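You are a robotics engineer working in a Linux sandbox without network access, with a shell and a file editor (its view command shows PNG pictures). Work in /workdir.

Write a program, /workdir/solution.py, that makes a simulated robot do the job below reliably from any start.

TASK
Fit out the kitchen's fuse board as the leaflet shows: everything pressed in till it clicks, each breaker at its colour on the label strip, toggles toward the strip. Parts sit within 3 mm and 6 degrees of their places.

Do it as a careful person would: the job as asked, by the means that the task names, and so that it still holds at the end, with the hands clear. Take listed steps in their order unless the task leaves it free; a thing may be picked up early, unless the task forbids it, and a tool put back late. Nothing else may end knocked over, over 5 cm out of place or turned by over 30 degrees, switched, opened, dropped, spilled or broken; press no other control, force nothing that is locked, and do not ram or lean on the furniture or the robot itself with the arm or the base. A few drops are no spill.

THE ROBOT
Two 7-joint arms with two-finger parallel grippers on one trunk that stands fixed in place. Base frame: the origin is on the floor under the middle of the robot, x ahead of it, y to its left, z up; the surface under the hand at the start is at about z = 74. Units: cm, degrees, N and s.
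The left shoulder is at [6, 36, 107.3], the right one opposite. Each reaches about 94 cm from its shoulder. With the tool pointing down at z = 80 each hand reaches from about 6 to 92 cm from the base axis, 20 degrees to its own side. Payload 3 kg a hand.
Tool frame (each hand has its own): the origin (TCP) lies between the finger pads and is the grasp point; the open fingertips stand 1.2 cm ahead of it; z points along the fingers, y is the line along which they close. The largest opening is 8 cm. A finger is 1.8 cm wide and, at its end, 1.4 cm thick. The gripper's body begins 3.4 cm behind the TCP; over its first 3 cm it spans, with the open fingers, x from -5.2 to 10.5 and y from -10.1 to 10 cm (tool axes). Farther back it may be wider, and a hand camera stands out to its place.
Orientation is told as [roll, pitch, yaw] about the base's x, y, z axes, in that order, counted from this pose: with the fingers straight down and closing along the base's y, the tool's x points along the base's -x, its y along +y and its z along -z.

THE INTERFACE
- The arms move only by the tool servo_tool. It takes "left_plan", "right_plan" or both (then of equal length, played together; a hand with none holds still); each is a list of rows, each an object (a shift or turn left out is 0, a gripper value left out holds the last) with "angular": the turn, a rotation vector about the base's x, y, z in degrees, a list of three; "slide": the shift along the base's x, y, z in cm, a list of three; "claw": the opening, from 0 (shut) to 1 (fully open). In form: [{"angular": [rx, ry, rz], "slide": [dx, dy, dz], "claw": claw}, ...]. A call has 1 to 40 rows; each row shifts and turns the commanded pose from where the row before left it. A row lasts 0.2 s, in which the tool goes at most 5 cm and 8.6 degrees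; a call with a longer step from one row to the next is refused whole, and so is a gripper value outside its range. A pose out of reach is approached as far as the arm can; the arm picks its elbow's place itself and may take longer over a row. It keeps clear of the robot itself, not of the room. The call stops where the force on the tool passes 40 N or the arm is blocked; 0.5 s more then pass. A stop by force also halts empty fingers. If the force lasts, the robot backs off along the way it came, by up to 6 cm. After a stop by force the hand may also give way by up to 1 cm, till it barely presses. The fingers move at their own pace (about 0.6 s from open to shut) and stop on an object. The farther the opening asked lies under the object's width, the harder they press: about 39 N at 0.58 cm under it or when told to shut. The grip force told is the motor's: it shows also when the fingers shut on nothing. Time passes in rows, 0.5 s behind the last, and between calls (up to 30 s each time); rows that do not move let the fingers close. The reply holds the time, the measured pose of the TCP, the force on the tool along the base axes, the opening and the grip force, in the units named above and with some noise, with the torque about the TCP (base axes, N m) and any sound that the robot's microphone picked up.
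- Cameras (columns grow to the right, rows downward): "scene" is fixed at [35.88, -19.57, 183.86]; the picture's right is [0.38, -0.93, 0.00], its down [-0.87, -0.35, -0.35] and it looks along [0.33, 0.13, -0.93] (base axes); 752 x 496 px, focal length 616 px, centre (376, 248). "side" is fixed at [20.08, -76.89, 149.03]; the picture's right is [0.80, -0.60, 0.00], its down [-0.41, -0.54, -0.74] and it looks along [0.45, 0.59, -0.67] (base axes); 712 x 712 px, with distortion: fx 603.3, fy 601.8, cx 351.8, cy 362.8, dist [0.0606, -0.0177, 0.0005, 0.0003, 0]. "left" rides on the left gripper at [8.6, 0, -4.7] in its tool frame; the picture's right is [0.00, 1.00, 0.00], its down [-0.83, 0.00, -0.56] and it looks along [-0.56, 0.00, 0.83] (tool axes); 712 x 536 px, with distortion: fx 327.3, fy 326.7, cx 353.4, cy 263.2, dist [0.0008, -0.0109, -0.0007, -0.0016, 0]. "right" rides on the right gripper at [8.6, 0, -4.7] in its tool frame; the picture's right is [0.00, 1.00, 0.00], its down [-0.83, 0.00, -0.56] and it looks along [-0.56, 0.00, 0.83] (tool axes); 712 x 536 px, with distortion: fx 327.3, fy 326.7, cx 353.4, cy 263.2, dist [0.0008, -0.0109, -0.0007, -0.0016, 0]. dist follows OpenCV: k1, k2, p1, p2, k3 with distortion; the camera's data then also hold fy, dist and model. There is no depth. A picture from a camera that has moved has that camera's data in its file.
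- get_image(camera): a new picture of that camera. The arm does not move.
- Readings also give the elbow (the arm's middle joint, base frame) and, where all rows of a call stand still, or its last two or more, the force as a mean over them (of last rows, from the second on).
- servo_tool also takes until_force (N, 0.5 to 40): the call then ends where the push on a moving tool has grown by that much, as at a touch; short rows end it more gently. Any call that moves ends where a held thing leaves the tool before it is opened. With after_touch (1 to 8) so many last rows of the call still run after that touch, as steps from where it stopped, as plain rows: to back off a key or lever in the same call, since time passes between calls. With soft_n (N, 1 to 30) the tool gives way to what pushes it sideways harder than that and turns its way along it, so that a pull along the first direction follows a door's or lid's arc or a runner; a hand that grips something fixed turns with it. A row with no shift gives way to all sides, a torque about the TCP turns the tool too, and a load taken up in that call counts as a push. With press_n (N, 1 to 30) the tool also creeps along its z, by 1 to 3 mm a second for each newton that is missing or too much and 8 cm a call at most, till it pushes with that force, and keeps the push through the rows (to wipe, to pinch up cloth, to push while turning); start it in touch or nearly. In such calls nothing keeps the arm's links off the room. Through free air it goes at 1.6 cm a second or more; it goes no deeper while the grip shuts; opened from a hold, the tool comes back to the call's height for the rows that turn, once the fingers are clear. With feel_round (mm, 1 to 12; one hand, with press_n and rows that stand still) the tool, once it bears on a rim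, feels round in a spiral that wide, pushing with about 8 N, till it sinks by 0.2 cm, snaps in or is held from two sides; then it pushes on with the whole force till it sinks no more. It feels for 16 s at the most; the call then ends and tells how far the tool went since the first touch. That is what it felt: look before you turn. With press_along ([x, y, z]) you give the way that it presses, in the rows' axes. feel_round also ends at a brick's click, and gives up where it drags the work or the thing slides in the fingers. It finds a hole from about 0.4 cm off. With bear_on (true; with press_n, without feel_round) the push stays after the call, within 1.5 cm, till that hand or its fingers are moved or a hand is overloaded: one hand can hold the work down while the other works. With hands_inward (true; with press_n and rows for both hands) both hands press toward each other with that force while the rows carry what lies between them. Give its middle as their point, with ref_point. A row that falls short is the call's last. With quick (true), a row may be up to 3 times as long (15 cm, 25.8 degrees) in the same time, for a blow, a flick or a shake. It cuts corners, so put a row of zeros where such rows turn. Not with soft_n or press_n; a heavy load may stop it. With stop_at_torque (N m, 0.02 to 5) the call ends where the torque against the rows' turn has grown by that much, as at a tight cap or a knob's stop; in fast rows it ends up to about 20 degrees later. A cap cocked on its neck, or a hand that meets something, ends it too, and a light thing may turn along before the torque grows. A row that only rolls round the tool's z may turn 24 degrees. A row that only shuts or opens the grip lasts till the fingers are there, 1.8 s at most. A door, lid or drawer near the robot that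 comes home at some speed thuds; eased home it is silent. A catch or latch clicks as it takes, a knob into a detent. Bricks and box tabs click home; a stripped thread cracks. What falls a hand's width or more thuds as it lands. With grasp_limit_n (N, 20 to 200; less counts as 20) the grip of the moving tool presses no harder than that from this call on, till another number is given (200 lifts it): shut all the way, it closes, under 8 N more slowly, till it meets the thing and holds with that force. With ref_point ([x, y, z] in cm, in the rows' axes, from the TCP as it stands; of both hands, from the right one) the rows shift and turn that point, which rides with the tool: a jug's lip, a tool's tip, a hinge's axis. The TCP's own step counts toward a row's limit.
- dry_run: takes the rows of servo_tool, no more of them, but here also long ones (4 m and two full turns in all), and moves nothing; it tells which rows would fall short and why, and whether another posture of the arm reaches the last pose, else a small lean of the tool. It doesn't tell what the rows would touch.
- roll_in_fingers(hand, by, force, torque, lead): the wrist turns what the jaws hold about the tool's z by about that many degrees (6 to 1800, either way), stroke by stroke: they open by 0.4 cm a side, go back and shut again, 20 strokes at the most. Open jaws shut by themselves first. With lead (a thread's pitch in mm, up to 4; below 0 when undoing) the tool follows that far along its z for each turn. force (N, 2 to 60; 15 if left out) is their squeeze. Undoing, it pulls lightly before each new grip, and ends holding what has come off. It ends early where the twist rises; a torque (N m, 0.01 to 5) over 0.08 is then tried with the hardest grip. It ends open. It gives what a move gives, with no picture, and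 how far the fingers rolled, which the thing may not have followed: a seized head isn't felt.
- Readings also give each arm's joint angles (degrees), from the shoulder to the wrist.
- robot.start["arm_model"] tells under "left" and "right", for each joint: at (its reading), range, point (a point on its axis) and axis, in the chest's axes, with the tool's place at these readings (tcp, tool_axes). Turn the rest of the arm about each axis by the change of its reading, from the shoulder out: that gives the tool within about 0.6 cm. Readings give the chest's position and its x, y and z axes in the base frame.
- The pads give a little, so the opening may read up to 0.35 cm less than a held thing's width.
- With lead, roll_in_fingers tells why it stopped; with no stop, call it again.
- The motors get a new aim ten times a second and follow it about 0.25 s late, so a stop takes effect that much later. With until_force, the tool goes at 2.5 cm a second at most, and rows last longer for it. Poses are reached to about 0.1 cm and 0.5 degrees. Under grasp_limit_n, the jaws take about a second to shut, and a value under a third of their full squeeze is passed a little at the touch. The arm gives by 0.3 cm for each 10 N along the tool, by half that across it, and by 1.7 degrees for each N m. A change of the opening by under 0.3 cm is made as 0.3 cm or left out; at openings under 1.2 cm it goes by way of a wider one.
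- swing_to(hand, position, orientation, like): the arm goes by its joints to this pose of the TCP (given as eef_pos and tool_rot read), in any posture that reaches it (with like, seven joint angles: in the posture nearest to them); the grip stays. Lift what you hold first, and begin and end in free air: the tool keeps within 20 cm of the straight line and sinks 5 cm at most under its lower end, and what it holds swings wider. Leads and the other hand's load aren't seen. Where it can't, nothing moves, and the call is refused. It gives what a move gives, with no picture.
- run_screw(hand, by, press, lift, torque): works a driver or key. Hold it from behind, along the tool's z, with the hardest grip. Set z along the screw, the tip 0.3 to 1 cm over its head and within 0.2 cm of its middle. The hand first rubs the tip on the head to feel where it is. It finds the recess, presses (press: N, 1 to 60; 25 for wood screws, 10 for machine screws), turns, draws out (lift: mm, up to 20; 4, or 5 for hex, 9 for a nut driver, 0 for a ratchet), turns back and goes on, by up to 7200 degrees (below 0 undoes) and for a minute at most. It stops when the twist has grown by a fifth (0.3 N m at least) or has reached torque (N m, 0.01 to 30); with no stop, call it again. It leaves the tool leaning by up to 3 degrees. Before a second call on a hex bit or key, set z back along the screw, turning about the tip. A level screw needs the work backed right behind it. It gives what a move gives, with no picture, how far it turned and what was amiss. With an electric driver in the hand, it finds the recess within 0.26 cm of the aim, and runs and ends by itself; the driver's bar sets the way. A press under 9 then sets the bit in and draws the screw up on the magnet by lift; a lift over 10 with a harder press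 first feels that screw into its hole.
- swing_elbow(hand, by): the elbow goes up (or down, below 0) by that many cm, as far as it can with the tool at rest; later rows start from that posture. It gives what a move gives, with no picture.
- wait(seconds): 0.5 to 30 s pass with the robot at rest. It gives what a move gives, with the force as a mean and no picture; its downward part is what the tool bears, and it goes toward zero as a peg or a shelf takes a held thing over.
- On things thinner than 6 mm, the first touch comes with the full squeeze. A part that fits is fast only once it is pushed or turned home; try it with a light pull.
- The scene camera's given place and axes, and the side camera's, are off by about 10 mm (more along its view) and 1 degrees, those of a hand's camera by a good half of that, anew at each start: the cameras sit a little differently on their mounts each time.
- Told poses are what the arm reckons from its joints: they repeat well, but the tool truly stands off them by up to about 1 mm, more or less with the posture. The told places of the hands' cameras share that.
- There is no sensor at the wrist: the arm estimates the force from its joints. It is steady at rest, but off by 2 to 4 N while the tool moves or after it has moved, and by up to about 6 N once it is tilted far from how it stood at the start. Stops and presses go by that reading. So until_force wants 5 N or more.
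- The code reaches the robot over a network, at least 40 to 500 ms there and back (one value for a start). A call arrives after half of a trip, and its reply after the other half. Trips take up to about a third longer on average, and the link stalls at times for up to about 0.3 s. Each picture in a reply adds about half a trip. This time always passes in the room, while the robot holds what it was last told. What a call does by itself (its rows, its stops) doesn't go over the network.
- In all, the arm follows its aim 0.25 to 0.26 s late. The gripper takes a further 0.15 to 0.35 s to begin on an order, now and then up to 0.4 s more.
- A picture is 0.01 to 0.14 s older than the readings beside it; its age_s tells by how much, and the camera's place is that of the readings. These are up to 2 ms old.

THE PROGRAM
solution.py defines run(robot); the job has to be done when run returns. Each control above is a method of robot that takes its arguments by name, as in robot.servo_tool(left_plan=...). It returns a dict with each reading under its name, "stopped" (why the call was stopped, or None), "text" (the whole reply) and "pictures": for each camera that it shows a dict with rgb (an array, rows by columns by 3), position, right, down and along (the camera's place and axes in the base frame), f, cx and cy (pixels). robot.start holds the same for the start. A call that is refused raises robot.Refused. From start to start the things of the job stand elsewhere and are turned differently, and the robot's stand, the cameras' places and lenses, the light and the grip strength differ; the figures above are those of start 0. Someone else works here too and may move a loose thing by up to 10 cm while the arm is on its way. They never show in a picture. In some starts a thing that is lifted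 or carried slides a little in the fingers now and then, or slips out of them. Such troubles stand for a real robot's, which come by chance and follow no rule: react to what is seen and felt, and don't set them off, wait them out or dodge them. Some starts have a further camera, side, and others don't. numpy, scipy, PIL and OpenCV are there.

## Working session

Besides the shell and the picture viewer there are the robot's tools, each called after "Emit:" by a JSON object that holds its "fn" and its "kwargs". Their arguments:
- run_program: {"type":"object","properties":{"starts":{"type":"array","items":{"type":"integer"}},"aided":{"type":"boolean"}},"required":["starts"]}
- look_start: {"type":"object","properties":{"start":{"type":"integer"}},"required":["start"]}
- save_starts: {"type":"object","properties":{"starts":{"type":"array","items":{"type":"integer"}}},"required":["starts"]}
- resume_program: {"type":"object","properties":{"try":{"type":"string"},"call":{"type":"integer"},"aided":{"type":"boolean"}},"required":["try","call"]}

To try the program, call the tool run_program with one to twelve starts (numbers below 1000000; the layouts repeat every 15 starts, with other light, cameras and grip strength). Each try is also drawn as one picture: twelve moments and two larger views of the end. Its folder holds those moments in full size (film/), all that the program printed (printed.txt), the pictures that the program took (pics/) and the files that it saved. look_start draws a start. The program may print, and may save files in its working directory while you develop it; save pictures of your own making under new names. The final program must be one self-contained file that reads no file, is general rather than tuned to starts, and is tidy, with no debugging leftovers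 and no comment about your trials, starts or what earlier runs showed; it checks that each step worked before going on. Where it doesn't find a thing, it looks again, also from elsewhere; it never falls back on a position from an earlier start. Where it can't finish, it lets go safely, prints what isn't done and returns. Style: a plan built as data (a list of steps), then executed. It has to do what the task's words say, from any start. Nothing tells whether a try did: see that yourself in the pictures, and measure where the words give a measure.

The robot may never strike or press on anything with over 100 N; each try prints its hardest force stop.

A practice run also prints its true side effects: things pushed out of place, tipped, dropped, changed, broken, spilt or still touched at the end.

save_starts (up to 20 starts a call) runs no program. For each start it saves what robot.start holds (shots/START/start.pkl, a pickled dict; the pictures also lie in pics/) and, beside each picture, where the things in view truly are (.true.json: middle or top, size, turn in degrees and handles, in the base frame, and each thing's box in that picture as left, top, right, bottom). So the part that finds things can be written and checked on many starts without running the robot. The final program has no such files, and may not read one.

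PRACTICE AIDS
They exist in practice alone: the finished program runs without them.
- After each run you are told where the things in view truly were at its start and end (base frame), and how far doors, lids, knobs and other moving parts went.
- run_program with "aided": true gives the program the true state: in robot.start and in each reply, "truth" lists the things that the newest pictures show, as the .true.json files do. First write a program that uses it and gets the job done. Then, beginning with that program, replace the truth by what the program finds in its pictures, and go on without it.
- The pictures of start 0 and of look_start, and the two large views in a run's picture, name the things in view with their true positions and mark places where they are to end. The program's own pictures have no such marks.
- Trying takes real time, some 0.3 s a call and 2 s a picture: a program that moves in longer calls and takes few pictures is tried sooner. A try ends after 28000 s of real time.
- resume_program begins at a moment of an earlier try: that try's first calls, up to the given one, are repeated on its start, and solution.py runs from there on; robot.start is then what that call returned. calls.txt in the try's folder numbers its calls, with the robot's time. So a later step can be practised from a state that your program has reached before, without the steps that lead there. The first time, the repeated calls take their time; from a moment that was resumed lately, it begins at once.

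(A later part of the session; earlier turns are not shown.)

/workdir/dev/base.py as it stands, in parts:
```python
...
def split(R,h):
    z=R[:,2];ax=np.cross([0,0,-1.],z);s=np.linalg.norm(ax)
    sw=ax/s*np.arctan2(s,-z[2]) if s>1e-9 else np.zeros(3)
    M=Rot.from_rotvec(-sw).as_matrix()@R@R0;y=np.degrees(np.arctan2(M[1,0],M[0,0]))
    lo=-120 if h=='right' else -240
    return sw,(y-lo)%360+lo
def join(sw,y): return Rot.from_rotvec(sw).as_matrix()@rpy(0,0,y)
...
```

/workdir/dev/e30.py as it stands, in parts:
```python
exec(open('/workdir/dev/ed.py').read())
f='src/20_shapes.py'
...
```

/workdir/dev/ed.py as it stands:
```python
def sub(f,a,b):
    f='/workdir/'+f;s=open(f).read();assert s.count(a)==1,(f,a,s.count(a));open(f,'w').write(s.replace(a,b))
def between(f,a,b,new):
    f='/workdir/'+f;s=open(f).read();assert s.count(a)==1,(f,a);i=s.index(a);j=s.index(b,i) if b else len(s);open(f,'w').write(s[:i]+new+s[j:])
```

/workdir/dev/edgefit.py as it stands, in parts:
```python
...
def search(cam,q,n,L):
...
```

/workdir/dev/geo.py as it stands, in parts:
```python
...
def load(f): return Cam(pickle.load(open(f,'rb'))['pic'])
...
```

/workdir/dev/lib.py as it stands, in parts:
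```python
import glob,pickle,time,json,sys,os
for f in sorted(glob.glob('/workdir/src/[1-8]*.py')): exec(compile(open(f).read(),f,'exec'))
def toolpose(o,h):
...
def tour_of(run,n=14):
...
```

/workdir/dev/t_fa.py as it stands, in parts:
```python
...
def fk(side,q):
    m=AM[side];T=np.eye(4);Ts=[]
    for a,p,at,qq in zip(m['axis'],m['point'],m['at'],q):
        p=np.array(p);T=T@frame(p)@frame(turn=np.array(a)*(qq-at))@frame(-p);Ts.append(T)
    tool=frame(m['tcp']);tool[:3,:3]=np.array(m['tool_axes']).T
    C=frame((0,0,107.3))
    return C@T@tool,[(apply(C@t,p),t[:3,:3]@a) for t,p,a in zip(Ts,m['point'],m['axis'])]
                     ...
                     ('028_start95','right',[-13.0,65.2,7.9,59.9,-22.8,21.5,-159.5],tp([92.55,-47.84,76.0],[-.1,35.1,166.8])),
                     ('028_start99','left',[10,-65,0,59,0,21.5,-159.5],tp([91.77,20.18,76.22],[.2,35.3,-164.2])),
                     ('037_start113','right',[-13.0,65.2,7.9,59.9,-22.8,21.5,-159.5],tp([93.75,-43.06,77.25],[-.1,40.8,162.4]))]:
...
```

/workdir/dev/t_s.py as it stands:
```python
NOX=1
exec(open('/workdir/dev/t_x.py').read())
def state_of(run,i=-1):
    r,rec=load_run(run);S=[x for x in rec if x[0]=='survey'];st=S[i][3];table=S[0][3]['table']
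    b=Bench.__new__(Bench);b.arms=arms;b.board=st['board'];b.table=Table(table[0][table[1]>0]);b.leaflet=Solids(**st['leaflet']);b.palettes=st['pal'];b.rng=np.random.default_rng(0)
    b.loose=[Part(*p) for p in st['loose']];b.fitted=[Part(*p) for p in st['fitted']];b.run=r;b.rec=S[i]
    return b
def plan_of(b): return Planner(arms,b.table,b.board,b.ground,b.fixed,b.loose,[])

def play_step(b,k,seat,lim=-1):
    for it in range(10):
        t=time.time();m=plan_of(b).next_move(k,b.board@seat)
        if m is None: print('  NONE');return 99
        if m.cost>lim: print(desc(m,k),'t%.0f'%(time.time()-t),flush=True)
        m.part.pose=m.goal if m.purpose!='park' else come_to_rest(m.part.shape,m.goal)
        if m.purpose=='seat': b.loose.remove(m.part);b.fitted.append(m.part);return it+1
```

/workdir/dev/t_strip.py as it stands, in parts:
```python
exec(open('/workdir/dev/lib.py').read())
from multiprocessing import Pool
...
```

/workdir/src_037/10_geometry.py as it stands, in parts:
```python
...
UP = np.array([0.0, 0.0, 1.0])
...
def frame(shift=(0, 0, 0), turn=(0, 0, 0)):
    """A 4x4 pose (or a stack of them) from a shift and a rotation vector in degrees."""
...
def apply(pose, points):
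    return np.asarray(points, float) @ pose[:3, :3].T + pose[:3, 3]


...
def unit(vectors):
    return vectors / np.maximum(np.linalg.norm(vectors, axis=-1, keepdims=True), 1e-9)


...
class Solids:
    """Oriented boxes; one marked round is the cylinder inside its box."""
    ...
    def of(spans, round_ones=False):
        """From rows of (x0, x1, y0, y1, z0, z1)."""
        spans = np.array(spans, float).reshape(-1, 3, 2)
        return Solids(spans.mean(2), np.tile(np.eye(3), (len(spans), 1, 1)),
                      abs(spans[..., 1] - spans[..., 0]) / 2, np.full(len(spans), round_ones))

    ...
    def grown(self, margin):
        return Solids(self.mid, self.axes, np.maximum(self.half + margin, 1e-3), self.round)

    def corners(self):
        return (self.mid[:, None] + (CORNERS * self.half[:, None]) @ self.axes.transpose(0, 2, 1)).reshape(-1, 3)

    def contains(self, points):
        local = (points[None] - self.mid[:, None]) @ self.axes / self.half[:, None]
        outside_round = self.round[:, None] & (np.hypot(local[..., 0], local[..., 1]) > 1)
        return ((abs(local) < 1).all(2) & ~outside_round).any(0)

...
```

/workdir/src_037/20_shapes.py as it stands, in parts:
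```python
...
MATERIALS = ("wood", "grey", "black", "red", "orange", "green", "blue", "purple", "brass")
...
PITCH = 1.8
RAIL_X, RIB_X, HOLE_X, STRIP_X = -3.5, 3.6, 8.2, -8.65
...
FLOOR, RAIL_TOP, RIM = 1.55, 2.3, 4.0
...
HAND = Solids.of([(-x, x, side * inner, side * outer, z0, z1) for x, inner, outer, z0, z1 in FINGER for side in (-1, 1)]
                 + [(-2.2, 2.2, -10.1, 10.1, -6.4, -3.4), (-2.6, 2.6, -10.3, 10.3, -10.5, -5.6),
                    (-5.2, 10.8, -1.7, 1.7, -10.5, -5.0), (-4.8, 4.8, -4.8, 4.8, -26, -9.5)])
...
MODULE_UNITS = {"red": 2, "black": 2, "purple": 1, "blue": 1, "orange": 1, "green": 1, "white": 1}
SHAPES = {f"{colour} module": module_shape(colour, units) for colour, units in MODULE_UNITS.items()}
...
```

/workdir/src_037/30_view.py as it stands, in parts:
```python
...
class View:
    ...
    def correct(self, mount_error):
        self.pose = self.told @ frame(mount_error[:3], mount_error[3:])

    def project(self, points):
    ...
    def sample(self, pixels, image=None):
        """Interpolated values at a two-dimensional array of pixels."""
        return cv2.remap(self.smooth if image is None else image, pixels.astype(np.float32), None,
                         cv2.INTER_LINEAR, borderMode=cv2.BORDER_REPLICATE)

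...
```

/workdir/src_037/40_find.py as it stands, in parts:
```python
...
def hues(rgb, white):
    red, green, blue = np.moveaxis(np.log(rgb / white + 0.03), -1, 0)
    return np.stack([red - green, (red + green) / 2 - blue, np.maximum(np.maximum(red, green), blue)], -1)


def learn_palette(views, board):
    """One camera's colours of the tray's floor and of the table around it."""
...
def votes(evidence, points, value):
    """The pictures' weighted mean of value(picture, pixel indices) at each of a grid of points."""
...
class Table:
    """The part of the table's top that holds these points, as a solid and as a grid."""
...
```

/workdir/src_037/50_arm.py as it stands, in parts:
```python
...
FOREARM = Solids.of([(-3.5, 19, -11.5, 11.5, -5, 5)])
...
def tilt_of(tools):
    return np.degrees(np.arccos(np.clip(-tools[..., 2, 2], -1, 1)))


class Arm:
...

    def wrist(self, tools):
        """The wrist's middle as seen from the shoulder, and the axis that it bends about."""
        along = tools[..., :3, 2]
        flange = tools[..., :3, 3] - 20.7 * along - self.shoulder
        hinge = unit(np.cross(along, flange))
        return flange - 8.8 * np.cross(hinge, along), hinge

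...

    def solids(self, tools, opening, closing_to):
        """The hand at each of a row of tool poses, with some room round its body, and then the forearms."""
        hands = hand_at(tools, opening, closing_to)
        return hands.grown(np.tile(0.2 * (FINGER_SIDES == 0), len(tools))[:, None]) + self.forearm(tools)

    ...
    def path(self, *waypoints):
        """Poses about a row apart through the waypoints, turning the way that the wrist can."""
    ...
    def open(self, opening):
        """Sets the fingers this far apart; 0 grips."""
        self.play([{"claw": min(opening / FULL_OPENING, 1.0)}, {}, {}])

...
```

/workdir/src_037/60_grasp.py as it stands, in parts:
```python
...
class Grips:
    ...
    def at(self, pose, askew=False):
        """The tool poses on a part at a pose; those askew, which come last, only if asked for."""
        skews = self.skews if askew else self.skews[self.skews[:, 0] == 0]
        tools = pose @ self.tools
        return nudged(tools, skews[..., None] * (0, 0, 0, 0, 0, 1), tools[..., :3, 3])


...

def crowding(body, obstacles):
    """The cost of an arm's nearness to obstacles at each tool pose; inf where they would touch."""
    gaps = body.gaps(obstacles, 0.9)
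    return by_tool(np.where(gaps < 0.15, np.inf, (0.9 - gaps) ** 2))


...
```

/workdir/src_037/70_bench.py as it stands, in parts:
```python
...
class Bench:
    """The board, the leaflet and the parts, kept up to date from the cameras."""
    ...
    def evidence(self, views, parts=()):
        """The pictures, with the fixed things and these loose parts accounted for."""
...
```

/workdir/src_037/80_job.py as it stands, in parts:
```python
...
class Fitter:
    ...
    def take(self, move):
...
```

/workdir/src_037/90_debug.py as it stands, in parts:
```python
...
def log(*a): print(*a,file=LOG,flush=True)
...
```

```bash
cd /workdir; export OMP_NUM_THREADS=1
sed -i "s/\[10,-65,0,59,0,21.5,-159.5\]/[10,65,0,59,0,21.5,-159.5]/" dev/t_fa.py; python3 dev/t_fa.py | sed -n '/start99/,/start113/p'; grep -h "elbow left" runs/028_start99/log.txt runs/026_start84/log.txt | head; echo; grep -h " elbow " runs/03[47]*/log.txt | awk '{print $3,$6,$8,$9}' | tr '\n' ';' | cut -c1-2500; ls runs/028_start99 runs/028_start99/film | head -40
```

```text
028_start99 [  19.578   83.505  -18.627   40.729   -4.807   27.139 -138.309]
 wrist [73.495 21.167 89.301] model [73.412 20.924 89.195] z [ 0.845 -0.079 -0.529] y [0.32  0.867 0.382] model axes [[-0.94, 0.21, 0.25], [-0.3, -0.88, -0.37], [0.15, -0.42, 0.89]]
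   purple module [58.977 11.948 77.635] gap 2.29 [[7.0, -15.8, -4.9], [7.7, -16.5, -7.8], [7.9, -14.4, -5.2]]
   blue module [62.911 19.337 77.635] gap 2.56 [[8.7, -9.3, -2.7], [9.1, -7.8, -2.2], [10.0, -8.5, -5.3]]
   green module [73.138 17.857 77.635] gap 0.58 [[4.0, -5.7, 6.6], [4.5, -6.9, 3.8], [4.7, -7.3, 3.2]]
   orange module [77.866 12.373 77.635] gap 1.49 [[-0.0, -10.0, 8.0], [-0.3, -8.3, 10.9], [0.3, -10.2, 7.4]]
037_start113 [  -3.906   80.989   -3.013   45.05   -24.005   15.436 -144.778]
    c29 elbow left [37.3, 36.6, -22.2, 75.3, 13.8, 70.7, 104.4] None
    c235 elbow left [30.7, 42.9, 12.7, 94.4, 12.6, 31.4, -61.2] None
    c323 elbow left [32.7, 39.7, -17.0, 69.2, 11.6, 72.8, 105.8] None
    c332 elbow left [33.8, 58.8, 16.5, 51.8, -33.9, 61.4, -114.8] None
    c575 elbow left [3.5, 24.1, 19.4, 115.2, -11.6, 42.9, -90.2] None
    c611 elbow left [1.8, 44.4, 16.1, 90.1, -15.1, 47.5, -48.6] None
    c619 elbow left [4.1, 36.2, 19.3, 107.0, -18.0, 40.0, -85.8] None
    c659 elbow left [2.5, 30.7, 18.2, 116.4, -16.1, 35.2, -88.4] None
    c26 elbow left [33.6, 19.4, -15.8, 100.4, 6.1, 61.3, 15.5] None
    c29 elbow left [32.8, 37.5, -14.2, 72.0, 8.9, 71.7, 108.4] None

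right -21.2, 8.2, 61.5,;right -23.6, 13.2, 68.0,;right 18.4, -31.6, 30.5,;left -3.0, 2.2, 75.1,;left 25.2, -21.2, 75.3,;left 15.9, -33.7, 61.7,;right 17.9, -23.1, 36.2,;right 6.7, -8.5, 29.9,;right 15.3, -9.8, 47.5,;left 13.1, -22.2, 53.5,;left 8.1, -18.9, 36.8,;right 14.8, -14.6, 57.1,;right 15.3, -13.7, 53.3,;right 17.2, -13.5, 56.0,;right 19.3, -14.4, 54.5,;right 11.5, -5.7, 64.0,;right -20.0, 10.5, 66.2,;right 19.6, -33.7, 32.1,;left -21.8, 14.5, 73.4,;right 17.2, -14.6, 46.9,;right -7.1, 6.3, 48.3,;right 17.0, -10.6, 70.1,;right 16.5, -9.1, 57.0,;right 20.9, -13.6, 61.0,;right 16.2, -32.1, 30.5,;left -16.5, 11.2, 73.5,;left 16.8, -34.2, 61.4,;right -9.8, 9.4, 55.0,;right 17.2, -16.8, 58.9,;right -15.6, 15.7, 64.1,;right 9.7, 1.8, 67.6,;right -15.5, -81.3, 40.4,;right 10.1, -9.4, 57.1,;right 7.9, -7.7, 58.0,;right 17.1, -11.4, 49.9,;left 15.0, -14.5, 48.7,;left 18.0, -15.9, 39.7,;right 16.4, -16.1, 57.3,;right 18.9, -12.4, 49.7,;right -9.2, -5.7, 49.8,;right 21.1, -4.5, 54.3,;right -25.8, -67.4, 17.0,;right 20.2, -12.6, 70.0,;right 20.6, -11.8, 57.8,;right 28.8, -19.3, 62.1,;right 25.6, -39.1, 33.1,;left 16.7, -8.9, 67.1,;left 10.7, -9.1, 74.3,;right 14.0, -12.0, 49.0,;right -6.3, 5.7, 54.7,;right -13.9, 12.5, 51.3,;right 21.3, -20.6, 51.3,;right 7.9, -5.3, 48.7,;right -27.8, 9.3, 59.9,;right -29.1, 15.0, 65.8,;right -19.1, 11.8, 59.0,;left -5.6, 3.4, 71.9,;left 8.0, -6.6, 73.8,;right -14.8, 6.2, 37.7,;right 12.1, -17.3, 46.0,;left -16.2, 6.0, 34.8,;right 24.9, 0.5, 34.4,;right 16.4, 28.8, 32.6,;right -8.3, 8.1, 55.3,;left 7.8, -7.5, 49.7,;left 15.8, -18.3, 57.6,;right -21.4, 22.4, 55.4,;left 9.3, 9.1, 21.2,;left -23.2, -43.3, 17.9,;right 21.0, -16.5, 35.1,;left 14.0, -8.2, 50.6,;left 15.3, -9.7, 57.1,;right 15.3, -11.2, 53.7,;right 16.3, -15.2, 59.9,;right 16.7, -12.2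, 52.7,;right 18.6, -12.7, 52.5,;right 19.2, -13.3, 51.8,;right 16.3, -13.9, 46.3,;right 19.2, -14.0, 50.2,;right 20.4, -13.9, 50.5,;right 13.1, -11.9, 55.7,;left 21.4, -13.1, 41.4,;right 7.0, -6.6, 55.6,;left 2.9, -2.9, 53.4,;right 16.7, -16.4, 57.0,;right 21.1, -14.0, 49.7,;right 23.0, -22.7, 57.9,;right 14.2, -9.2, 49.1,;right -25.1, 8.5, 59.9,;right -23.8, 12.4, 66.3,;right 17.8, -32.9, 31.0,;left -20.8, 13.9, 72.9,;right 20.6, -39.7, 48.5,;right 17.6, -5.8, 61.7,;right 5.8, -2.5, 47.1,;right -5.3, -4.4, 60.0,;right -13.5, 4.4, 36.6,;right 17.6, -6.6, 55.9,;left 6.3, -17.3, 48.4,;right 17.4, -13.8, 34.4,;right 16.1, -9.8, 69.5,;right 15.5, -8.8, 57.1,;right 20.4, -13.6, 61.2,;right 10
runs/028_start99:
calls.txt
film.png
log.txt
printed.txt
rec.pk
solution.pyls: cannot access 'runs/028_start99/film': No such file or directory
```

View /workdir/runs/028_start99/film.png

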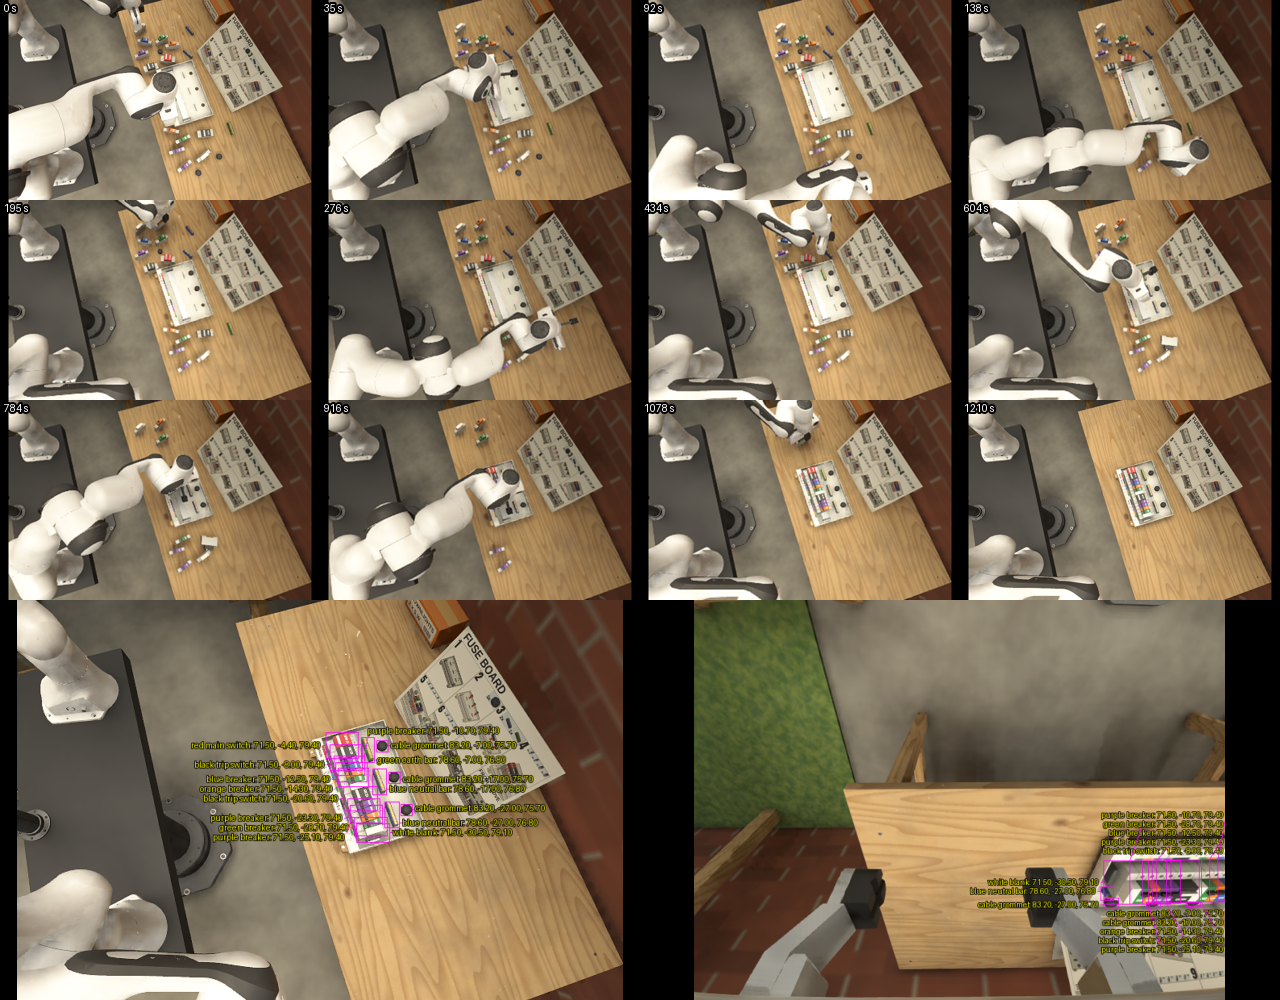

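```bash
cd /workdir; export OMP_NUM_THREADS=1; cat dev/ed.py; cat dev/t_carry.py; grep -n "forearm\|by_tool\|FOREARM" src/[0-8]*.py
```

```text
def sub(f,a,b):
    f='/workdir/'+f;s=open(f).read();assert s.count(a)==1,(f,a,s.count(a));open(f,'w').write(s.replace(a,b))
def between(f,a,b,new):
    f='/workdir/'+f;s=open(f).read();assert s.count(a)==1,(f,a);i=s.index(a);j=s.index(b,i) if b else len(s);open(f,'w').write(s[:i]+new+s[j:])
exec(open('/workdir/dev/t_s.py').read())
Arm.pose=property(lambda s:s.at);Arm.raise_elbow=lambda s:None
def go(s,*w,**k): s.way=np.array(w)
Arm.go=go
def old(b,m,tool):
    arm=m.arm;ob=b.things(m.part)+TABLE
    for h in np.arange(tool[2,3]+3,110,.7):
        p=arm.path(raised(arm.pose,max(h-arm.pose[2,3],0)),raised(tool,h-tool[2,3]))
        if (hand_at(p,8.,0)+arm.forearm(p)+m.part.shape.solids.grown(.6).at(p@np.linalg.inv(m.grip))).gaps(ob,1).min()>=1: return p
def risk(b,m,w):
    P=(np.r_[[m.arm.pose],w]@np.linalg.inv(m.grip))[:,:3,3];L=np.linalg.norm(np.diff(P,axis=0),axis=1);return b.hazard(m,w)-.01*L.sum(),L.sum()
V='-v' in sys.argv
for run in [a for a in sys.argv[1:] if a!='-v']:
    b=state_of(run,0);tot=np.zeros(5);t0=time.time();tc=0;parks=[]
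    for k,seat in steps():
        for it in range(10):
            m=plan_of(b).next_move(k,b.board@seat)
            if m is None: print('NONE',k);break
            if m.purpose in('seat','park'):
                m.arm.at=m.part.pose@m.approach;t=time.time();b.carry(m,m.goal@m.grip);tc=max(tc,time.time()-t);w=m.arm.way
                o=old(b,m,m.goal@m.grip);r=np.r_[risk(b,m,o),risk(b,m,w),1];tot+=r
                P=(w@np.linalg.inv(m.grip))[:,:3,3]
                if V: print(desc(m,k),'risk %.1f>%.1f'%(r[0],r[2]),'z',' '.join('%.0f/%.0f'%(x,z-74) for x,_,z in P[::2]))
                if m.purpose=='park': parks.append('%s(%.0f,%.0f)'%(m.part.sort[0],*m.goal[:2,3]))
            m.part.pose=m.goal if m.purpose!='park' or Part(m.part.kind,m.goal).level else come_to_rest(m.part.shape,m.goal)
            if m.purpose=='seat': b.loose.remove(m.part);b.fitted.append(m.part);break
    print(run,'moves %d risk %.1f>%.1f length %.0f>%.0f'%tuple(tot[[4,0,2,1,3]]),'t%.0f carry%.1f'%(time.time()-t0,tc),' '.join(parks),flush=True)
src/50_arm.py:10:FOREARM = Solids.of([(-3.5, 19, -11.5, 11.5, -5, 5)])
src/50_arm.py:54:    def forearm(self, tools):
src/50_arm.py:58:        return FOREARM.at(poses)
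src/50_arm.py:61:        """The hand at each of a row of tool poses, with some room round its body, and then the forearms."""
src/50_arm.py:63:        return hands.grown(np.tile(0.2 * (FINGER_SIDES == 0), len(tools))[:, None]) + self.forearm(tools)
src/60_grasp.py:108:def by_tool(values):
src/60_grasp.py:110:    hands, forearms = np.split(values, [len(values) // (len(HAND) + 1) * len(HAND)])
src/60_grasp.py:111:    return hands.reshape(-1, len(HAND)).sum(1) + forearms
src/60_grasp.py:117:    return by_tool(np.where(gaps < 0.15, np.inf, (0.9 - gaps) ** 2))
src/60_grasp.py:144:            arm_costs[live] += np.where(by_tool(body.gaps(self.ground, 0.1) < 0.08), np.inf, crowding(body, self.fixed))
src/70_bench.py:52:            if (hand_at(path, FULL_OPENING, 0) + arm.forearm(path)).gaps(obstacles, 1).min() >= 1:
src/70_bench.py:61:        moving = (hand_at(tools, FULL_OPENING, 0), move.arm.forearm(tools),
```

```bash
cd /workdir; export OMP_NUM_THREADS=1
cat > /tmp/e.py <<'E'
exec(open('/workdir/dev/ed.py').read())
sub('src/50_arm.py','FOREARM = Solids.of([(-3.5, 19, -11.5, 11.5, -5, 5)])\n',
'''FOREARM = Solids.of([(-4, 12, -5.5, 13, -5.2, 5.2)])  # its end at the wrist, which stands out to the inner side
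ELBOW_DRIFTS = (-20, 20)
''')
between('src/50_arm.py','    def wrist(self, tools):','    def solids(self','''    def wrist(self, tools, forearm=None):
        """The wrist's middle as seen from the shoulder, and the axis that it bends about."""
        along = tools[..., :3, 2]
        flange = tools[..., :3, 3] - 20.7 * along - self.shoulder
        hinge = unit(np.cross(along, flange if forearm is None else forearm))
        return flange - 8.8 * np.cross(hinge, along), hinge

    def stretch(self, tools):
        return np.linalg.norm(self.wrist(tools)[0], axis=-1)

    def forearm(self, tools):
        """The forearm's end at each of a row of tool poses, once for each side that the elbow may drift to."""
        line, stretch = unit(self.wrist(tools)[0])[:, None], self.stretch(tools)[:, None, None]
        dip = np.radians(12) + np.arccos(np.minimum((stretch ** 2 + 476) / (78.6 * stretch), 1))
        aside, drifts = unit(np.cross(UP, line)), np.radians(ELBOW_DRIFTS)[:, None]
        downward = np.cross(aside, line) * np.cos(drifts) + aside * np.sin(drifts)
        wrist, hinge = self.wrist(tools[:, None], line * np.cos(dip) + downward * np.sin(dip))
        across = unit(np.cross(hinge, wrist))
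        poses = frame(self.shoulder + wrist)
        poses[..., :3, :3] = np.stack([np.cross(hinge, across), self.outward * hinge, across], -1)
        return FOREARM.at(poses)

''')
between('src/60_grasp.py','    hands, forearms = np.split','\n\ndef crowding','''    hands, forearms = np.split(values, [len(values) // (len(HAND) + len(ELBOW_DRIFTS)) * len(HAND)])
    return hands.reshape(-1, len(HAND)).sum(1) + forearms.reshape(-1, len(ELBOW_DRIFTS)).mean(1)
''')
E
python3 /tmp/e.py
cat > dev/t_fa2.py <<'E'
NOF=1
exec(open('/workdir/dev/t_fa.py').read())
import re
rows=[]
for f in glob.glob('/workdir/runs/0[23]*/log.txt'):
    for m in re.finditer(r'elbow (\w+) (\[.*?\])',open(f).read()):
        side,q=m[1],eval(m[2]);T,J=fk(side,q);arm=arms[side=='left']
        w,z,y=J[4][0],J[4][1],J[5][1]*-arm.outward
        a=np.radians(np.arange(0,360,15))[:,None];x=np.cross(y,z)
        P=np.concatenate([w+y*yy+r*(x*np.cos(a)+z*np.sin(a)) for yy,r in((-5,4.5),(11.5,5.2),(13,4))])
        fa=arm.forearm(T[None]);lo=fa.corners()[:,2].min()
        out=min(g for g in np.arange(0,12,.25) if fa.grown(g).contains(P[P[:,2]<w[2]]).all() or g>11.7)
        rows.append((tilt_of(T),arm.stretch(T),q[2],q[4],q[5],T[2,3]-P[:,2].min(),P[:,2].min()-lo,out))
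R=np.array(rows);print(len(R));k=R[:,5]>-11;print(R[k][np.argsort(R[k][:,6])].round(1)[:40]);print(np.percentile(R[:,6],[0,1,5,50,95]),np.percentile(R[:,7],[50,95,99,100]));print(fa.axes[0].round(2),fa.mid,w)
E
python3 dev/t_fa2.py
```

```text
6130
[[  45.1   36.7  -26.7   34.9  -31.1   -1.7   -8.1   10. ]
 [  44.7   54.6   23.8  -42.3  -12.4   -2.7   -7.6   11.8]
 [  44.6   36.5   39.8   -0.2  -32.3   -3.4   -7.6   11.5]
 [  44.9   49.5  -42.6  -59.1   12.6   -6.2   -2.7    4.8]
 [  39.9   51.4  -25.2  -62.2   15.3   -6.2   -2.7    4.2]
 [  45.    41.2  -56.4  -60.6   22.3   -6.3   -2.3    4. ]
 [  40.    51.4  -11.5  -72.4   21.5   -6.8   -2.1    3.2]
 [  45.2   54.7  -25.8  -67.4   17.    -5.4   -2.     3.8]
 [  45.3   55.7  -20.8  -72.3   16.7   -5.3   -1.6    3.5]
 [  44.9   56.2   -0.3  -81.8   28.9   -5.8   -1.6    2.8]
 [  45.    56.4   13.6  -88.7   35.5   -5.7   -1.6    2.8]
 [  44.9   56.    19.9  -92.3   38.5   -5.8   -1.5    2.8]
 [  45.    54.8   25.8  -96.    41.9   -6.1   -1.4    2.8]
 [  45.2   55.1  -11.2  -79.1   18.8   -5.    -1.3    3.5]
 [  44.5   41.9   32.7 -158.4    9.8   -9.2   -1.1    2.8]
 [  44.7   40.1  -19.8  -84.4   30.2   -8.7   -1.1    3. ]
 [  44.8   45.3  -39.6  -62.8   25.4   -6.1   -1.     3.2]
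 [  45.2   54.3   -3.3  -86.2   19.8   -5.1   -1.     3.5]
 [  60.1   58.7  -15.5  -81.3   40.4   -3.7   -0.9    2.5]
 [  60.2   50.3  -13.3  -86.8   43.9   -4.1   -0.8    2.5]
 [  59.7   46.   -18.4  -87.5   43.9   -5.2   -0.7    2.5]
 [  30.2   38.1  -37.2  -85.    -3.7   -9.2   -0.7    4.5]
 [  30.1   53.1  -14.3   -2.8    2.8   -6.7   -0.4    4. ]
 [  45.2   48.5  -18.6  -90.8   15.4   -6.8   -0.2    2.8]
 [  45.2   49.   -20.3  -91.4   13.1   -6.8   -0.1    2.8]
 [  25.    48.8  -19.3  -26.3   11.1   -7.9    0.3    2.2]
 [  19.6   68.7   25.2  -34.5   50.7   -9.8    0.4    0. ]
 [  20.    68.4   24.9  -34.5   49.5   -9.7    0.5    0.2]
 [  19.6   68.7   18.3  -27.6   49.2   -9.9    0.5    0. ]
 [  19.8   68.6   19.2  -28.5   48.9   -9.8    0.5    0. ]
 [  19.8   68.6   18.8  -28.    48.8   -9.8    0.5    0. ]
 [  19.6   68.6   17.8  -26.7   48.5   -9.9    0.5    0. ]
 [  20.    68.6   19.4  -28.9   48.7   -9.7    0.5    0. ]
 [  19.8   68.6   16.8  -26.    48.5   -9.8    0.5    0.2]
 [  19.8   68.7   17.1  -26.3   48.5   -9.8    0.5    0.2]
 [  19.6   68.7   15.7  -24.9   48.7   -9.9    0.5    0. ]
 [  20.1   68.6   18.3  -27.7   48.3   -9.7    0.5    0. ]
 [  19.8   68.7   17.1  -26.5   48.6   -9.8    0.5    0.2]
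 [  19.7   68.7   17.   -26.5   48.8   -9.8    0.5    0.2]
 [  19.8   68.6   16.5  -25.9   48.5   -9.8    0.5    0.2]]
[-8.094  0.034  0.076  0.828  3.044] [ 0.25  1.25  2.   11.75]
[[-0.97  0.24 -0.08]
 [ 0.24  0.97  0.02]
 [-0.08 -0.    1.  ]] [[ 60.034 -24.424 111.442]
 [ 58.307 -32.496 111.444]] [ 62.932 -32.891 111.772]
```

```bash
cd /workdir; export OMP_NUM_THREADS=1
python3 - <<'E'
import glob,re,os
seen={}
for r in sorted(glob.glob('/workdir/runs/0[23]*_start*')):
    if os.path.exists(r+'/rec.pk') and os.path.basename(r)>='028' and not re.search('03[0136]_|start113',r): seen[int(r.split('start')[1])%15]=os.path.basename(r)
print(' '.join(v for k,v in sorted(seen.items())));print(sorted(seen))
E
sed -i "s/b.rng=np.random.default_rng(0)$/b.rng=np.random.default_rng(0)/" dev/t_s.py; ls runs | grep -E "start(53|68|83|98)$"
```

```text
029_start105 034_start106 034_start107 034_start108 034_start1204 034_start110 037_start111 037_start112 028_start98 037_start114 037_start115 037_start116 029_start102 029_start103 029_start104
[0, 1, 2, 3, 4, 5, 6, 7, 8, 9, 10, 11, 12, 13, 14]
016_start53
020_start68
025_start83
028_start98
```

```bash
cd /workdir; export OMP_NUM_THREADS=1
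L="029_start105 034_start106 034_start107 034_start108 034_start1204 034_start110 037_start111 037_start112 028_start98 037_start114 037_start115 037_start116 029_start102 029_start103 029_start104"; echo $L > /tmp/L
(python3 dev/t_carry.py $L > /tmp/new.txt 2>&1; sed 's#/workdir/src/#/workdir/src_037/#' dev/lib.py > /tmp/lib037.py; mkdir -p /tmp/d037; for f in t_carry t_s t_x t_plan; do sed 's#/workdir/dev/lib.py#/tmp/lib037.py#; s#/workdir/dev/t_#/tmp/d037/t_#' dev/$f.py > /tmp/d037/$f.py; done; python3 /tmp/d037/t_carry.py $L > /tmp/old.txt 2>&1) &
sleep 570; cat /tmp/new.txt
```

```text
029_start105 moves 26 risk 60.0>21.5 length 956>927 t19 carry0.6 g(71,-8) b(71,-11) b(71,-8) b(71,-11) m(68,7) m(68,7) m(68,7)
034_start106 moves 25 risk 43.1>17.7 length 942>904 t18 carry0.3 g(72,-8) b(72,-11) b(72,-8) m(68,8) m(68,8) m(68,8)
034_start107 moves 27 risk 64.4>24.5 length 969>957 t27 carry0.3 g(71,-8) b(71,-17) b(71,-11) m(74,28) b(71,-8) m(68,9) m(68,9) m(68,9)
034_start108 moves 26 risk 52.5>19.8 length 926>894 t24 carry0.4 g(71,-8) b(71,-11) b(71,-11) b(71,-11) m(68,7) m(68,9) m(68,9)
034_start1204 moves 27 risk 65.1>24.8 length 981>948 t23 carry0.4 g(72,-8) g(72,-26) b(76,-63) b(72,-11) b(72,-8) m(69,8) m(69,8) m(69,8)
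034_start110 moves 28 risk 56.5>21.2 length 993>969 t26 carry0.4 g(71,-8) g(71,-26) b(71,-26) b(71,-11) m(81,28) b(71,-20) m(68,9) m(68,9) m(68,9)
037_start111 moves 26 risk 69.7>27.6 length 967>943 t24 carry0.6 g(71,-8) g(72,-26) m(76,-64) b(71,-8) b(71,-11) m(69,8) m(69,8)
037_start112 moves 25 risk 52.2>15.9 length 914>875 t18 carry0.4 g(71,-8) b(71,-8) b(71,-8) m(68,9) m(68,9) m(68,9)
028_start98 moves 26 risk 59.5>25.3 length 985>963 t22 carry0.3 g(72,-8) g(72,-26) b(72,-11) m(78,24) b(72,-8) m(72,3) m(69,8)
037_start114 moves 27 risk 54.3>17.3 length 986>952 t27 carry0.3 m(81,27) m(80,21) b(75,-66) b(71,-11) b(71,-17) m(68,8) m(68,8) m(68,8)
037_start115 moves 26 risk 59.3>18.3 length 1009>990 t25 carry0.4 g(71,-8) m(68,-66) b(71,-11) m(77,27) m(68,7) m(68,7) m(68,9)
037_start116 moves 25 risk 59.6>27.9 length 962>938 t21 carry0.4 g(72,-8) b(72,-8) m(81,30) b(72,-11) m(69,8) m(69,8)
029_start102 moves 26 risk 54.5>21.2 length 922>896 t22 carry0.4 g(71,-8) b(71,-11) b(71,-11) b(71,-8) m(68,8) m(68,8) m(68,8)
029_start103 moves 24 risk 51.1>22.9 length 868>844 t15 carry0.3 b(71,-4) b(71,-4) m(68,13) m(68,13) m(68,13)
029_start104 moves 26 risk 60.6>22.2 length 990>969 t24 carry0.8 g(71,-8) m(78,-57) b(69,-63) b(71,-8) b(71,-8) m(68,9) m(68,9)
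```

```bash
cd /workdir; export OMP_NUM_THREADS=1; sleep 150; cat /tmp/old.txt | cut -c1-40; python3 dev/t_carry.py -v 034_start110 037_start114 | cut -c1-130 | grep -v "module: . (" | head -40
```

```text
029_start105 moves 26 risk 60.0>21.5 len
034_start106 moves 25 risk 43.1>17.7 len
034_start107 moves 27 risk 64.4>24.5 len
034_start108 moves 26 risk 52.5>19.8 len
034_start1204 moves 27 risk 65.1>24.9 le
034_start110 moves 28 risk 57.0>21.1 len
037_start111 moves 26 risk 69.7>27.6 len
037_start112 moves 25 risk 52.2>15.9 len
028_start98 moves 26 risk 59.8>25.3 leng
037_start114 moves 27 risk 54.3>17.4 len
037_start115 moves 26 risk 59.3>18.3 len
037_start116 moves 25 risk 59.4>27.6 len
029_start102 moves 26 risk 54.5>21.2 len
029_start103 moves 24 risk 51.1>22.9 len
029_start104 moves 27 risk 56.6>20.3 len
  grommet: r (65,-58) w3.0/4.6 o0.0 15/75/56.0 -> seat 15/14/69.7 c2.6 risk 2.6>1.2 z 65/7 70/8 75/9 81/9 83/6 83/6 83/6 83/6 83/6
  grommet: l (74,26) w3.0/4.6 o0.0 0/-100/61.4 -> park[71. -8.] up0 0/-90/70.6 c9.8 risk 0.8>0.6 z 74/8 74/9 74/9 74/9 74/9 72/6
  grommet: r (71,-8) w3.0/4.6 o0.0 10/44/60.0 -> seat 10/0/68.3 c1.0 risk 0.1>0.0 z 71/4 75/4 78/4 81/6
  grommet: r (93,-48) w3.0/4.6 o0.5 35/182/71.0 -> park[ 71. -26.] up0 35/74/64.5 c14.0 risk 1.8>0.3 z 93/2 90/2 88/3 86/4 83/5 81
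  grommet: r (71,-26) w3.0/4.6 o0.0 5/44/56.7 -> seat 5/0/67.9 c1.0 risk 0.0>0.0 z 71/4 75/4 78/4 81/5
  green bar: r (89,-33) w7.0/8.0 o0.0 15/178/70.6 -> park[ 71. -26.] up0 15/44/62.5 c18.2 risk 0.4>0.4 z 89/6 87/6 85/6 84/7 82/7 
  green bar: r (71,-26) w1.4/3.0 o0.0 10/-30/55.7 -> seat 10/89/68.9 c2.8 risk 0.1>0.1 z 71/6 72/5 73/5 74/5 75/5 76/5 77/5 78/5 7
  blue bar: l (84,21) w7.0/8.0 o0.0 10/20/68.5 -> park[ 71. -11.] up0 10/-30/69.1 c10.2 risk 1.0>0.5 z 84/7 82/9 80/9 79/9 77/8 73
  blue bar: r (71,-11) w7.0/8.0 o0.0 5/-30/60.9 -> seat 5/0/65.3 c0.9 risk 0.1>0.0 z 71/4 74/6 77/6
  blue bar: l orange module(79,14) w4.5/6.1 o0.3 0/-80/67.7 -> park[81. 28.] up0 0/-60/67.5 c1.1 risk 0.3>0.1 z 79/2 80/7 81/7
  blue bar: l (91,11) w1.4/6.0 o1.3 35/-204/71.3 -> park[ 71. -20.] up0 35/-240/68.3 c28.0 risk 1.2>0.4 z 92/3 89/4 87/6 83/6 79/6
  blue bar: r (71,-20) w7.0/8.0 o0.0 5/29/60.9 -> seat 5/0/66.7 c1.0 risk 0.0>0.0 z 71/4 74/5 77/6
034_start110 moves 28 risk 56.5>21.2 length 993>969 t25 carry0.4 g(71,-8) g(71,-26) b(71,-26) b(71,-11) m(81,28) b(71,-20) m(68,9)
  grommet: r (68,-60) w3.0/4.6 o0.0 20/78/60.4 -> seat 20/0/68.9 c2.2 risk 1.4>0.8 z 68/2 74/8 80/8 82/8 83/8 83/8 83/6 83/6 83/6 
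  grommet: r (82,-56) w3.0/4.6 o0.0 10/12/67.2 -> seat 10/0/68.3 c1.1 risk 0.9>0.5 z 82/3 82/9 82/9 82/9 83/6 83/6 83/6
  grommet: l green module(73,18) w4.5/6.1 o0.3 0/-74/61.3 -> park[81. 27.] up0 0/-119/67.4 c0.3 risk 0.0>0.0 z 73/2 76/2 78/2 80/3
  grommet: l red module(73,5) w4.5/6.1 o0.3 0/-112/65.2 -> park[80. 21.] up0 0/-119/66.9 c0.9 risk 0.5>0.3 z 73/6 75/9 78/9 80/3
  grommet: r (70,12) w3.0/4.6 o0.0 10/179/69.8 -> seat 10/180/66.5 c2.2 risk 0.3>0.1 z 70/2 72/6 75/6 77/6 79/5 81/5 83/5
  green bar: r (93,-44) w7.0/8.0 o0.9 35/177/70.2 -> park[ 75. -66.] up0 35/120/60.5 c12.8 risk 0.6>0.2 z 93/2 91/2 87/2 83/4 79/4
  green bar: r (75,-66) w7.0/8.0 o0.0 5/-59/66.5 -> seat 5/0/68.5 c0.3 risk 1.3>0.3 z 75/2 76/2 77/9 78/9 79/9 79/9 79/6 79/5 79/5
  blue bar: l (86,6) w1.4/6.0 o0.0 25/-18/70.4 -> park[ 71. -11.] up0 25/-89/68.2 c21.2 risk 0.2>0.2 z 86/6 83/6 80/6 78/6 75/6 73
  blue bar: r (71,-11) w7.0/8.0 o0.0 0/0/61.9 -> seat 0/0/66.9 c0.9 risk 0.1>0.0 z 71/4 76/6
  blue bar: l (92,21) w1.4/6.0 o0.1 35/-209/71.6 -> park[ 71. -17.] up0 35/-239/67.6 c30.0 risk 1.5>0.4 z 93/3 90/3 88/4 85/6 82/6
  blue bar: r (71,-17) w7.0/8.0 o0.0 5/30/58.5 -> seat 5/0/63.4 c1.0 risk 0.1>0.0 z 71/4 74/5 77/6
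037_start114 moves 27 risk 54.3>17.3 length 986>952 t29 carry0.3 m(81,27) m(80,21) b(75,-66) b(71,-11) b(71,-17) m(68,8) m(68,8) m
```

```bash
cd /workdir; export OMP_NUM_THREADS=1
cat > dev/t_st2.py <<'E'
exec(open('/workdir/dev/lib.py').read())
TO=pickle.load(open('/workdir/dev/tours.pk','rb'))
def bench_of(run,f=None):
    d=TO[run];views=tour_of(run)
    if f:
        for v in views: v.rgb=f(v);v.smooth=cv2.GaussianBlur(v.rgb.astype(np.float32)/255,(0,0),.8)
    b=Bench.__new__(Bench);b.mounts=d['mounts'];b.board=d['board'];b.arms=[type('A',(),{'side':s}) for s in('right','left')]
    for v in views: v.correct(b.mounts[v.camera])
    b.palettes={s:learn_palette([v for v in views if v.camera==s],b.board) for s in('right','left')}
    b.leaflet=Solids(**d['leaflet']);b.table=Table(d['table'][0][d['table'][1]>0]);b.fitted=[];b.loose=[];b.rng=np.random.default_rng(0)
    return b,views
TRUE='red red black black purple blue orange green white black black purple purple orange green white'.split()
if 'NOS' not in globals():
  for run in TO:
    b,views=bench_of(run);ev=b.evidence(views)
    places=PITCH*(7.5-np.arange(16));P=apply(b.board,[[(STRIP_X,y+s,RIM+.1) for s in(-.4,0,.4)] for y in places])
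    H={s:hues(s.view.sample(s.view.project(s.eye+s.rays)),b.palettes[s.view.camera][0]) for s in ev}
    h=np.stack([votes(ev,P,lambda s,i:H[s][...,c].take(i)).mean(1) for c in range(3)],1)
    ch=np.array([votes(ev,P,lambda s,i:s.chances[m].take(i)).mean(1) for m in range(len(MATERIALS))])
    T=np.array(TRUE);own=ch[[SHAPES[c+' module'].materials[0] for c in TRUE],range(16)]
    print(run[4:],'fl %.2f %.2f'%(b.palettes['right'][0].mean(),b.palettes['left'][0].mean()),'blackL',h[T=='black',2].round(2),'whiteL',h[T=='white',2].round(2),'own min',' '.join('%s%.2f'%(c[:3],own[T==c].min()) for c in MODULE_UNITS))
E
python3 dev/t_st2.py
```

```text
start1200 fl 0.71 0.71 blackL [-1.05 -1.05 -1.04 -1.03] whiteL [0.08 0.09] own min red0.95 bla0.91 pur0.97 blu0.87 ora0.92 gre0.95 whi0.98
start1201 fl 0.70 0.75 blackL [-1.06 -1.06 -1.03 -1.04] whiteL [0.07 0.12] own min red0.96 bla0.93 pur0.97 blu0.91 ora0.91 gre0.96 whi0.98
start1202 fl 0.71 0.81 blackL [-1.09 -1.09 -1.11 -1.12] whiteL [-0.03  0.12] own min red0.95 bla0.92 pur0.96 blu0.91 ora0.91 gre0.96 whi0.98
start1203 fl 0.90 0.84 blackL [-0.96 -0.97 -0.89 -0.91] whiteL [0.08 0.1 ] own min red0.92 bla0.74 pur0.95 blu0.94 ora0.82 gre0.94 whi0.96
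start1204 fl 0.77 0.86 blackL [-1.03 -1.02 -1.01 -1.01] whiteL [0.06 0.08] own min red0.96 bla0.93 pur0.97 blu0.89 ora0.90 gre0.96 whi0.98
start1205 fl 0.61 0.62 blackL [-1.08 -1.06 -1.02 -1.04] whiteL [0.11 0.16] own min red0.96 bla0.92 pur0.97 blu0.87 ora0.91 gre0.95 whi0.97
start106 fl 0.81 0.76 blackL [-1.04 -1.04 -1.   -1.01] whiteL [0.06 0.11] own min red0.95 bla0.86 pur0.97 blu0.92 ora0.92 gre0.95 whi0.95
start107 fl 0.95 1.00 blackL [-0.95 -0.96 -0.97 -0.94] whiteL [-0.01  0.04] own min red0.95 bla0.60 pur0.96 blu0.94 ora0.64 gre0.95 whi0.98
start108 fl 0.66 0.58 blackL [-1.06 -1.07 -1.05 -1.04] whiteL [0.09 0.12] own min red0.96 bla0.89 pur0.97 blu0.89 ora0.92 gre0.95 whi0.98
start109 fl 0.91 0.93 blackL [-0.96 -0.97 -0.98 -0.97] whiteL [0.01 0.07] own min red0.92 bla0.49 pur0.96 blu0.94 ora0.63 gre0.94 whi0.98
start110 fl 0.90 0.98 blackL [-1.06 -1.07 -1.17 -1.15] whiteL [-0.05  0.04] own min red0.96 bla0.92 pur0.97 blu0.90 ora0.91 gre0.96 whi0.98
start1204 fl 0.77 0.86 blackL [-1.02 -1.02 -1.01 -1.02] whiteL [0.06 0.08] own min red0.97 bla0.93 pur0.97 blu0.89 ora0.91 gre0.95 whi0.98
start1206 fl 0.93 0.90 blackL [-0.98 -0.97 -0.96 -0.95] whiteL [0.04 0.07] own min red0.94 bla0.88 pur0.97 blu0.89 ora0.87 gre0.95 whi0.98
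start1207 fl 0.70 0.70 blackL [-1.03 -1.03 -1.02 -1.05] whiteL [0.09 0.1 ] own min red0.96 bla0.92 pur0.97 blu0.86 ora0.91 gre0.93 whi0.98
start1208 fl 0.83 0.94 blackL [-1.   -0.99 -1.02 -0.98] whiteL [0.02 0.13] own min red0.96 bla0.78 pur0.96 blu0.95 ora0.84 gre0.94 whi0.97
start1209 fl 0.67 0.85 blackL [-1.02 -1.03 -1.02 -1.03] whiteL [0.09 0.09] own min red0.96 bla0.92 pur0.97 blu0.88 ora0.91 gre0.95 whi0.98
start1210 fl 0.92 0.85 blackL [-1.01 -1.05 -1.1  -1.05] whiteL [-0.08  0.08] own min red0.94 bla0.86 pur0.97 blu0.91 ora0.77 gre0.95 whi0.98
start1211 fl 0.81 0.84 blackL [-1.03 -1.04 -1.03 -1.02] whiteL [0.07 0.11] own min red0.96 bla0.94 pur0.98 blu0.90 ora0.93 gre0.96 whi0.98
start111 fl 0.76 0.82 blackL [-1.02 -1.   -0.97 -0.99] whiteL [0.08 0.12] own min red0.96 bla0.90 pur0.97 blu0.91 ora0.92 gre0.95 whi0.98
start112 fl 0.71 0.70 blackL [-1.05 -1.04 -1.04 -1.04] whiteL [0.07 0.11] own min red0.97 bla0.90 pur0.97 blu0.87 ora0.92 gre0.95 whi0.98
start113 fl 0.92 0.94 blackL [-0.97 -0.98 -0.96 -0.95] whiteL [0.02 0.07] own min red0.94 bla0.39 pur0.96 blu0.96 ora0.59 gre0.94 whi0.97
start114 fl 0.73 0.82 blackL [-1.   -1.01 -1.   -0.98] whiteL [0.07 0.11] own min red0.95 bla0.90 pur0.97 blu0.88 ora0.88 gre0.94 whi0.98
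start115 fl 0.93 0.99 blackL [-1.04 -1.04 -0.97 -0.98] whiteL [0.03 0.07] own min red0.96 bla0.93 pur0.97 blu0.91 ora0.88 gre0.96 whi0.98
start116 fl 0.84 0.87 blackL [-0.98 -0.96 -0.94 -0.94] whiteL [0.03 0.09] own min red0.95 bla0.89 pur0.97 blu0.92 ora0.84 gre0.94 whi0.98
```

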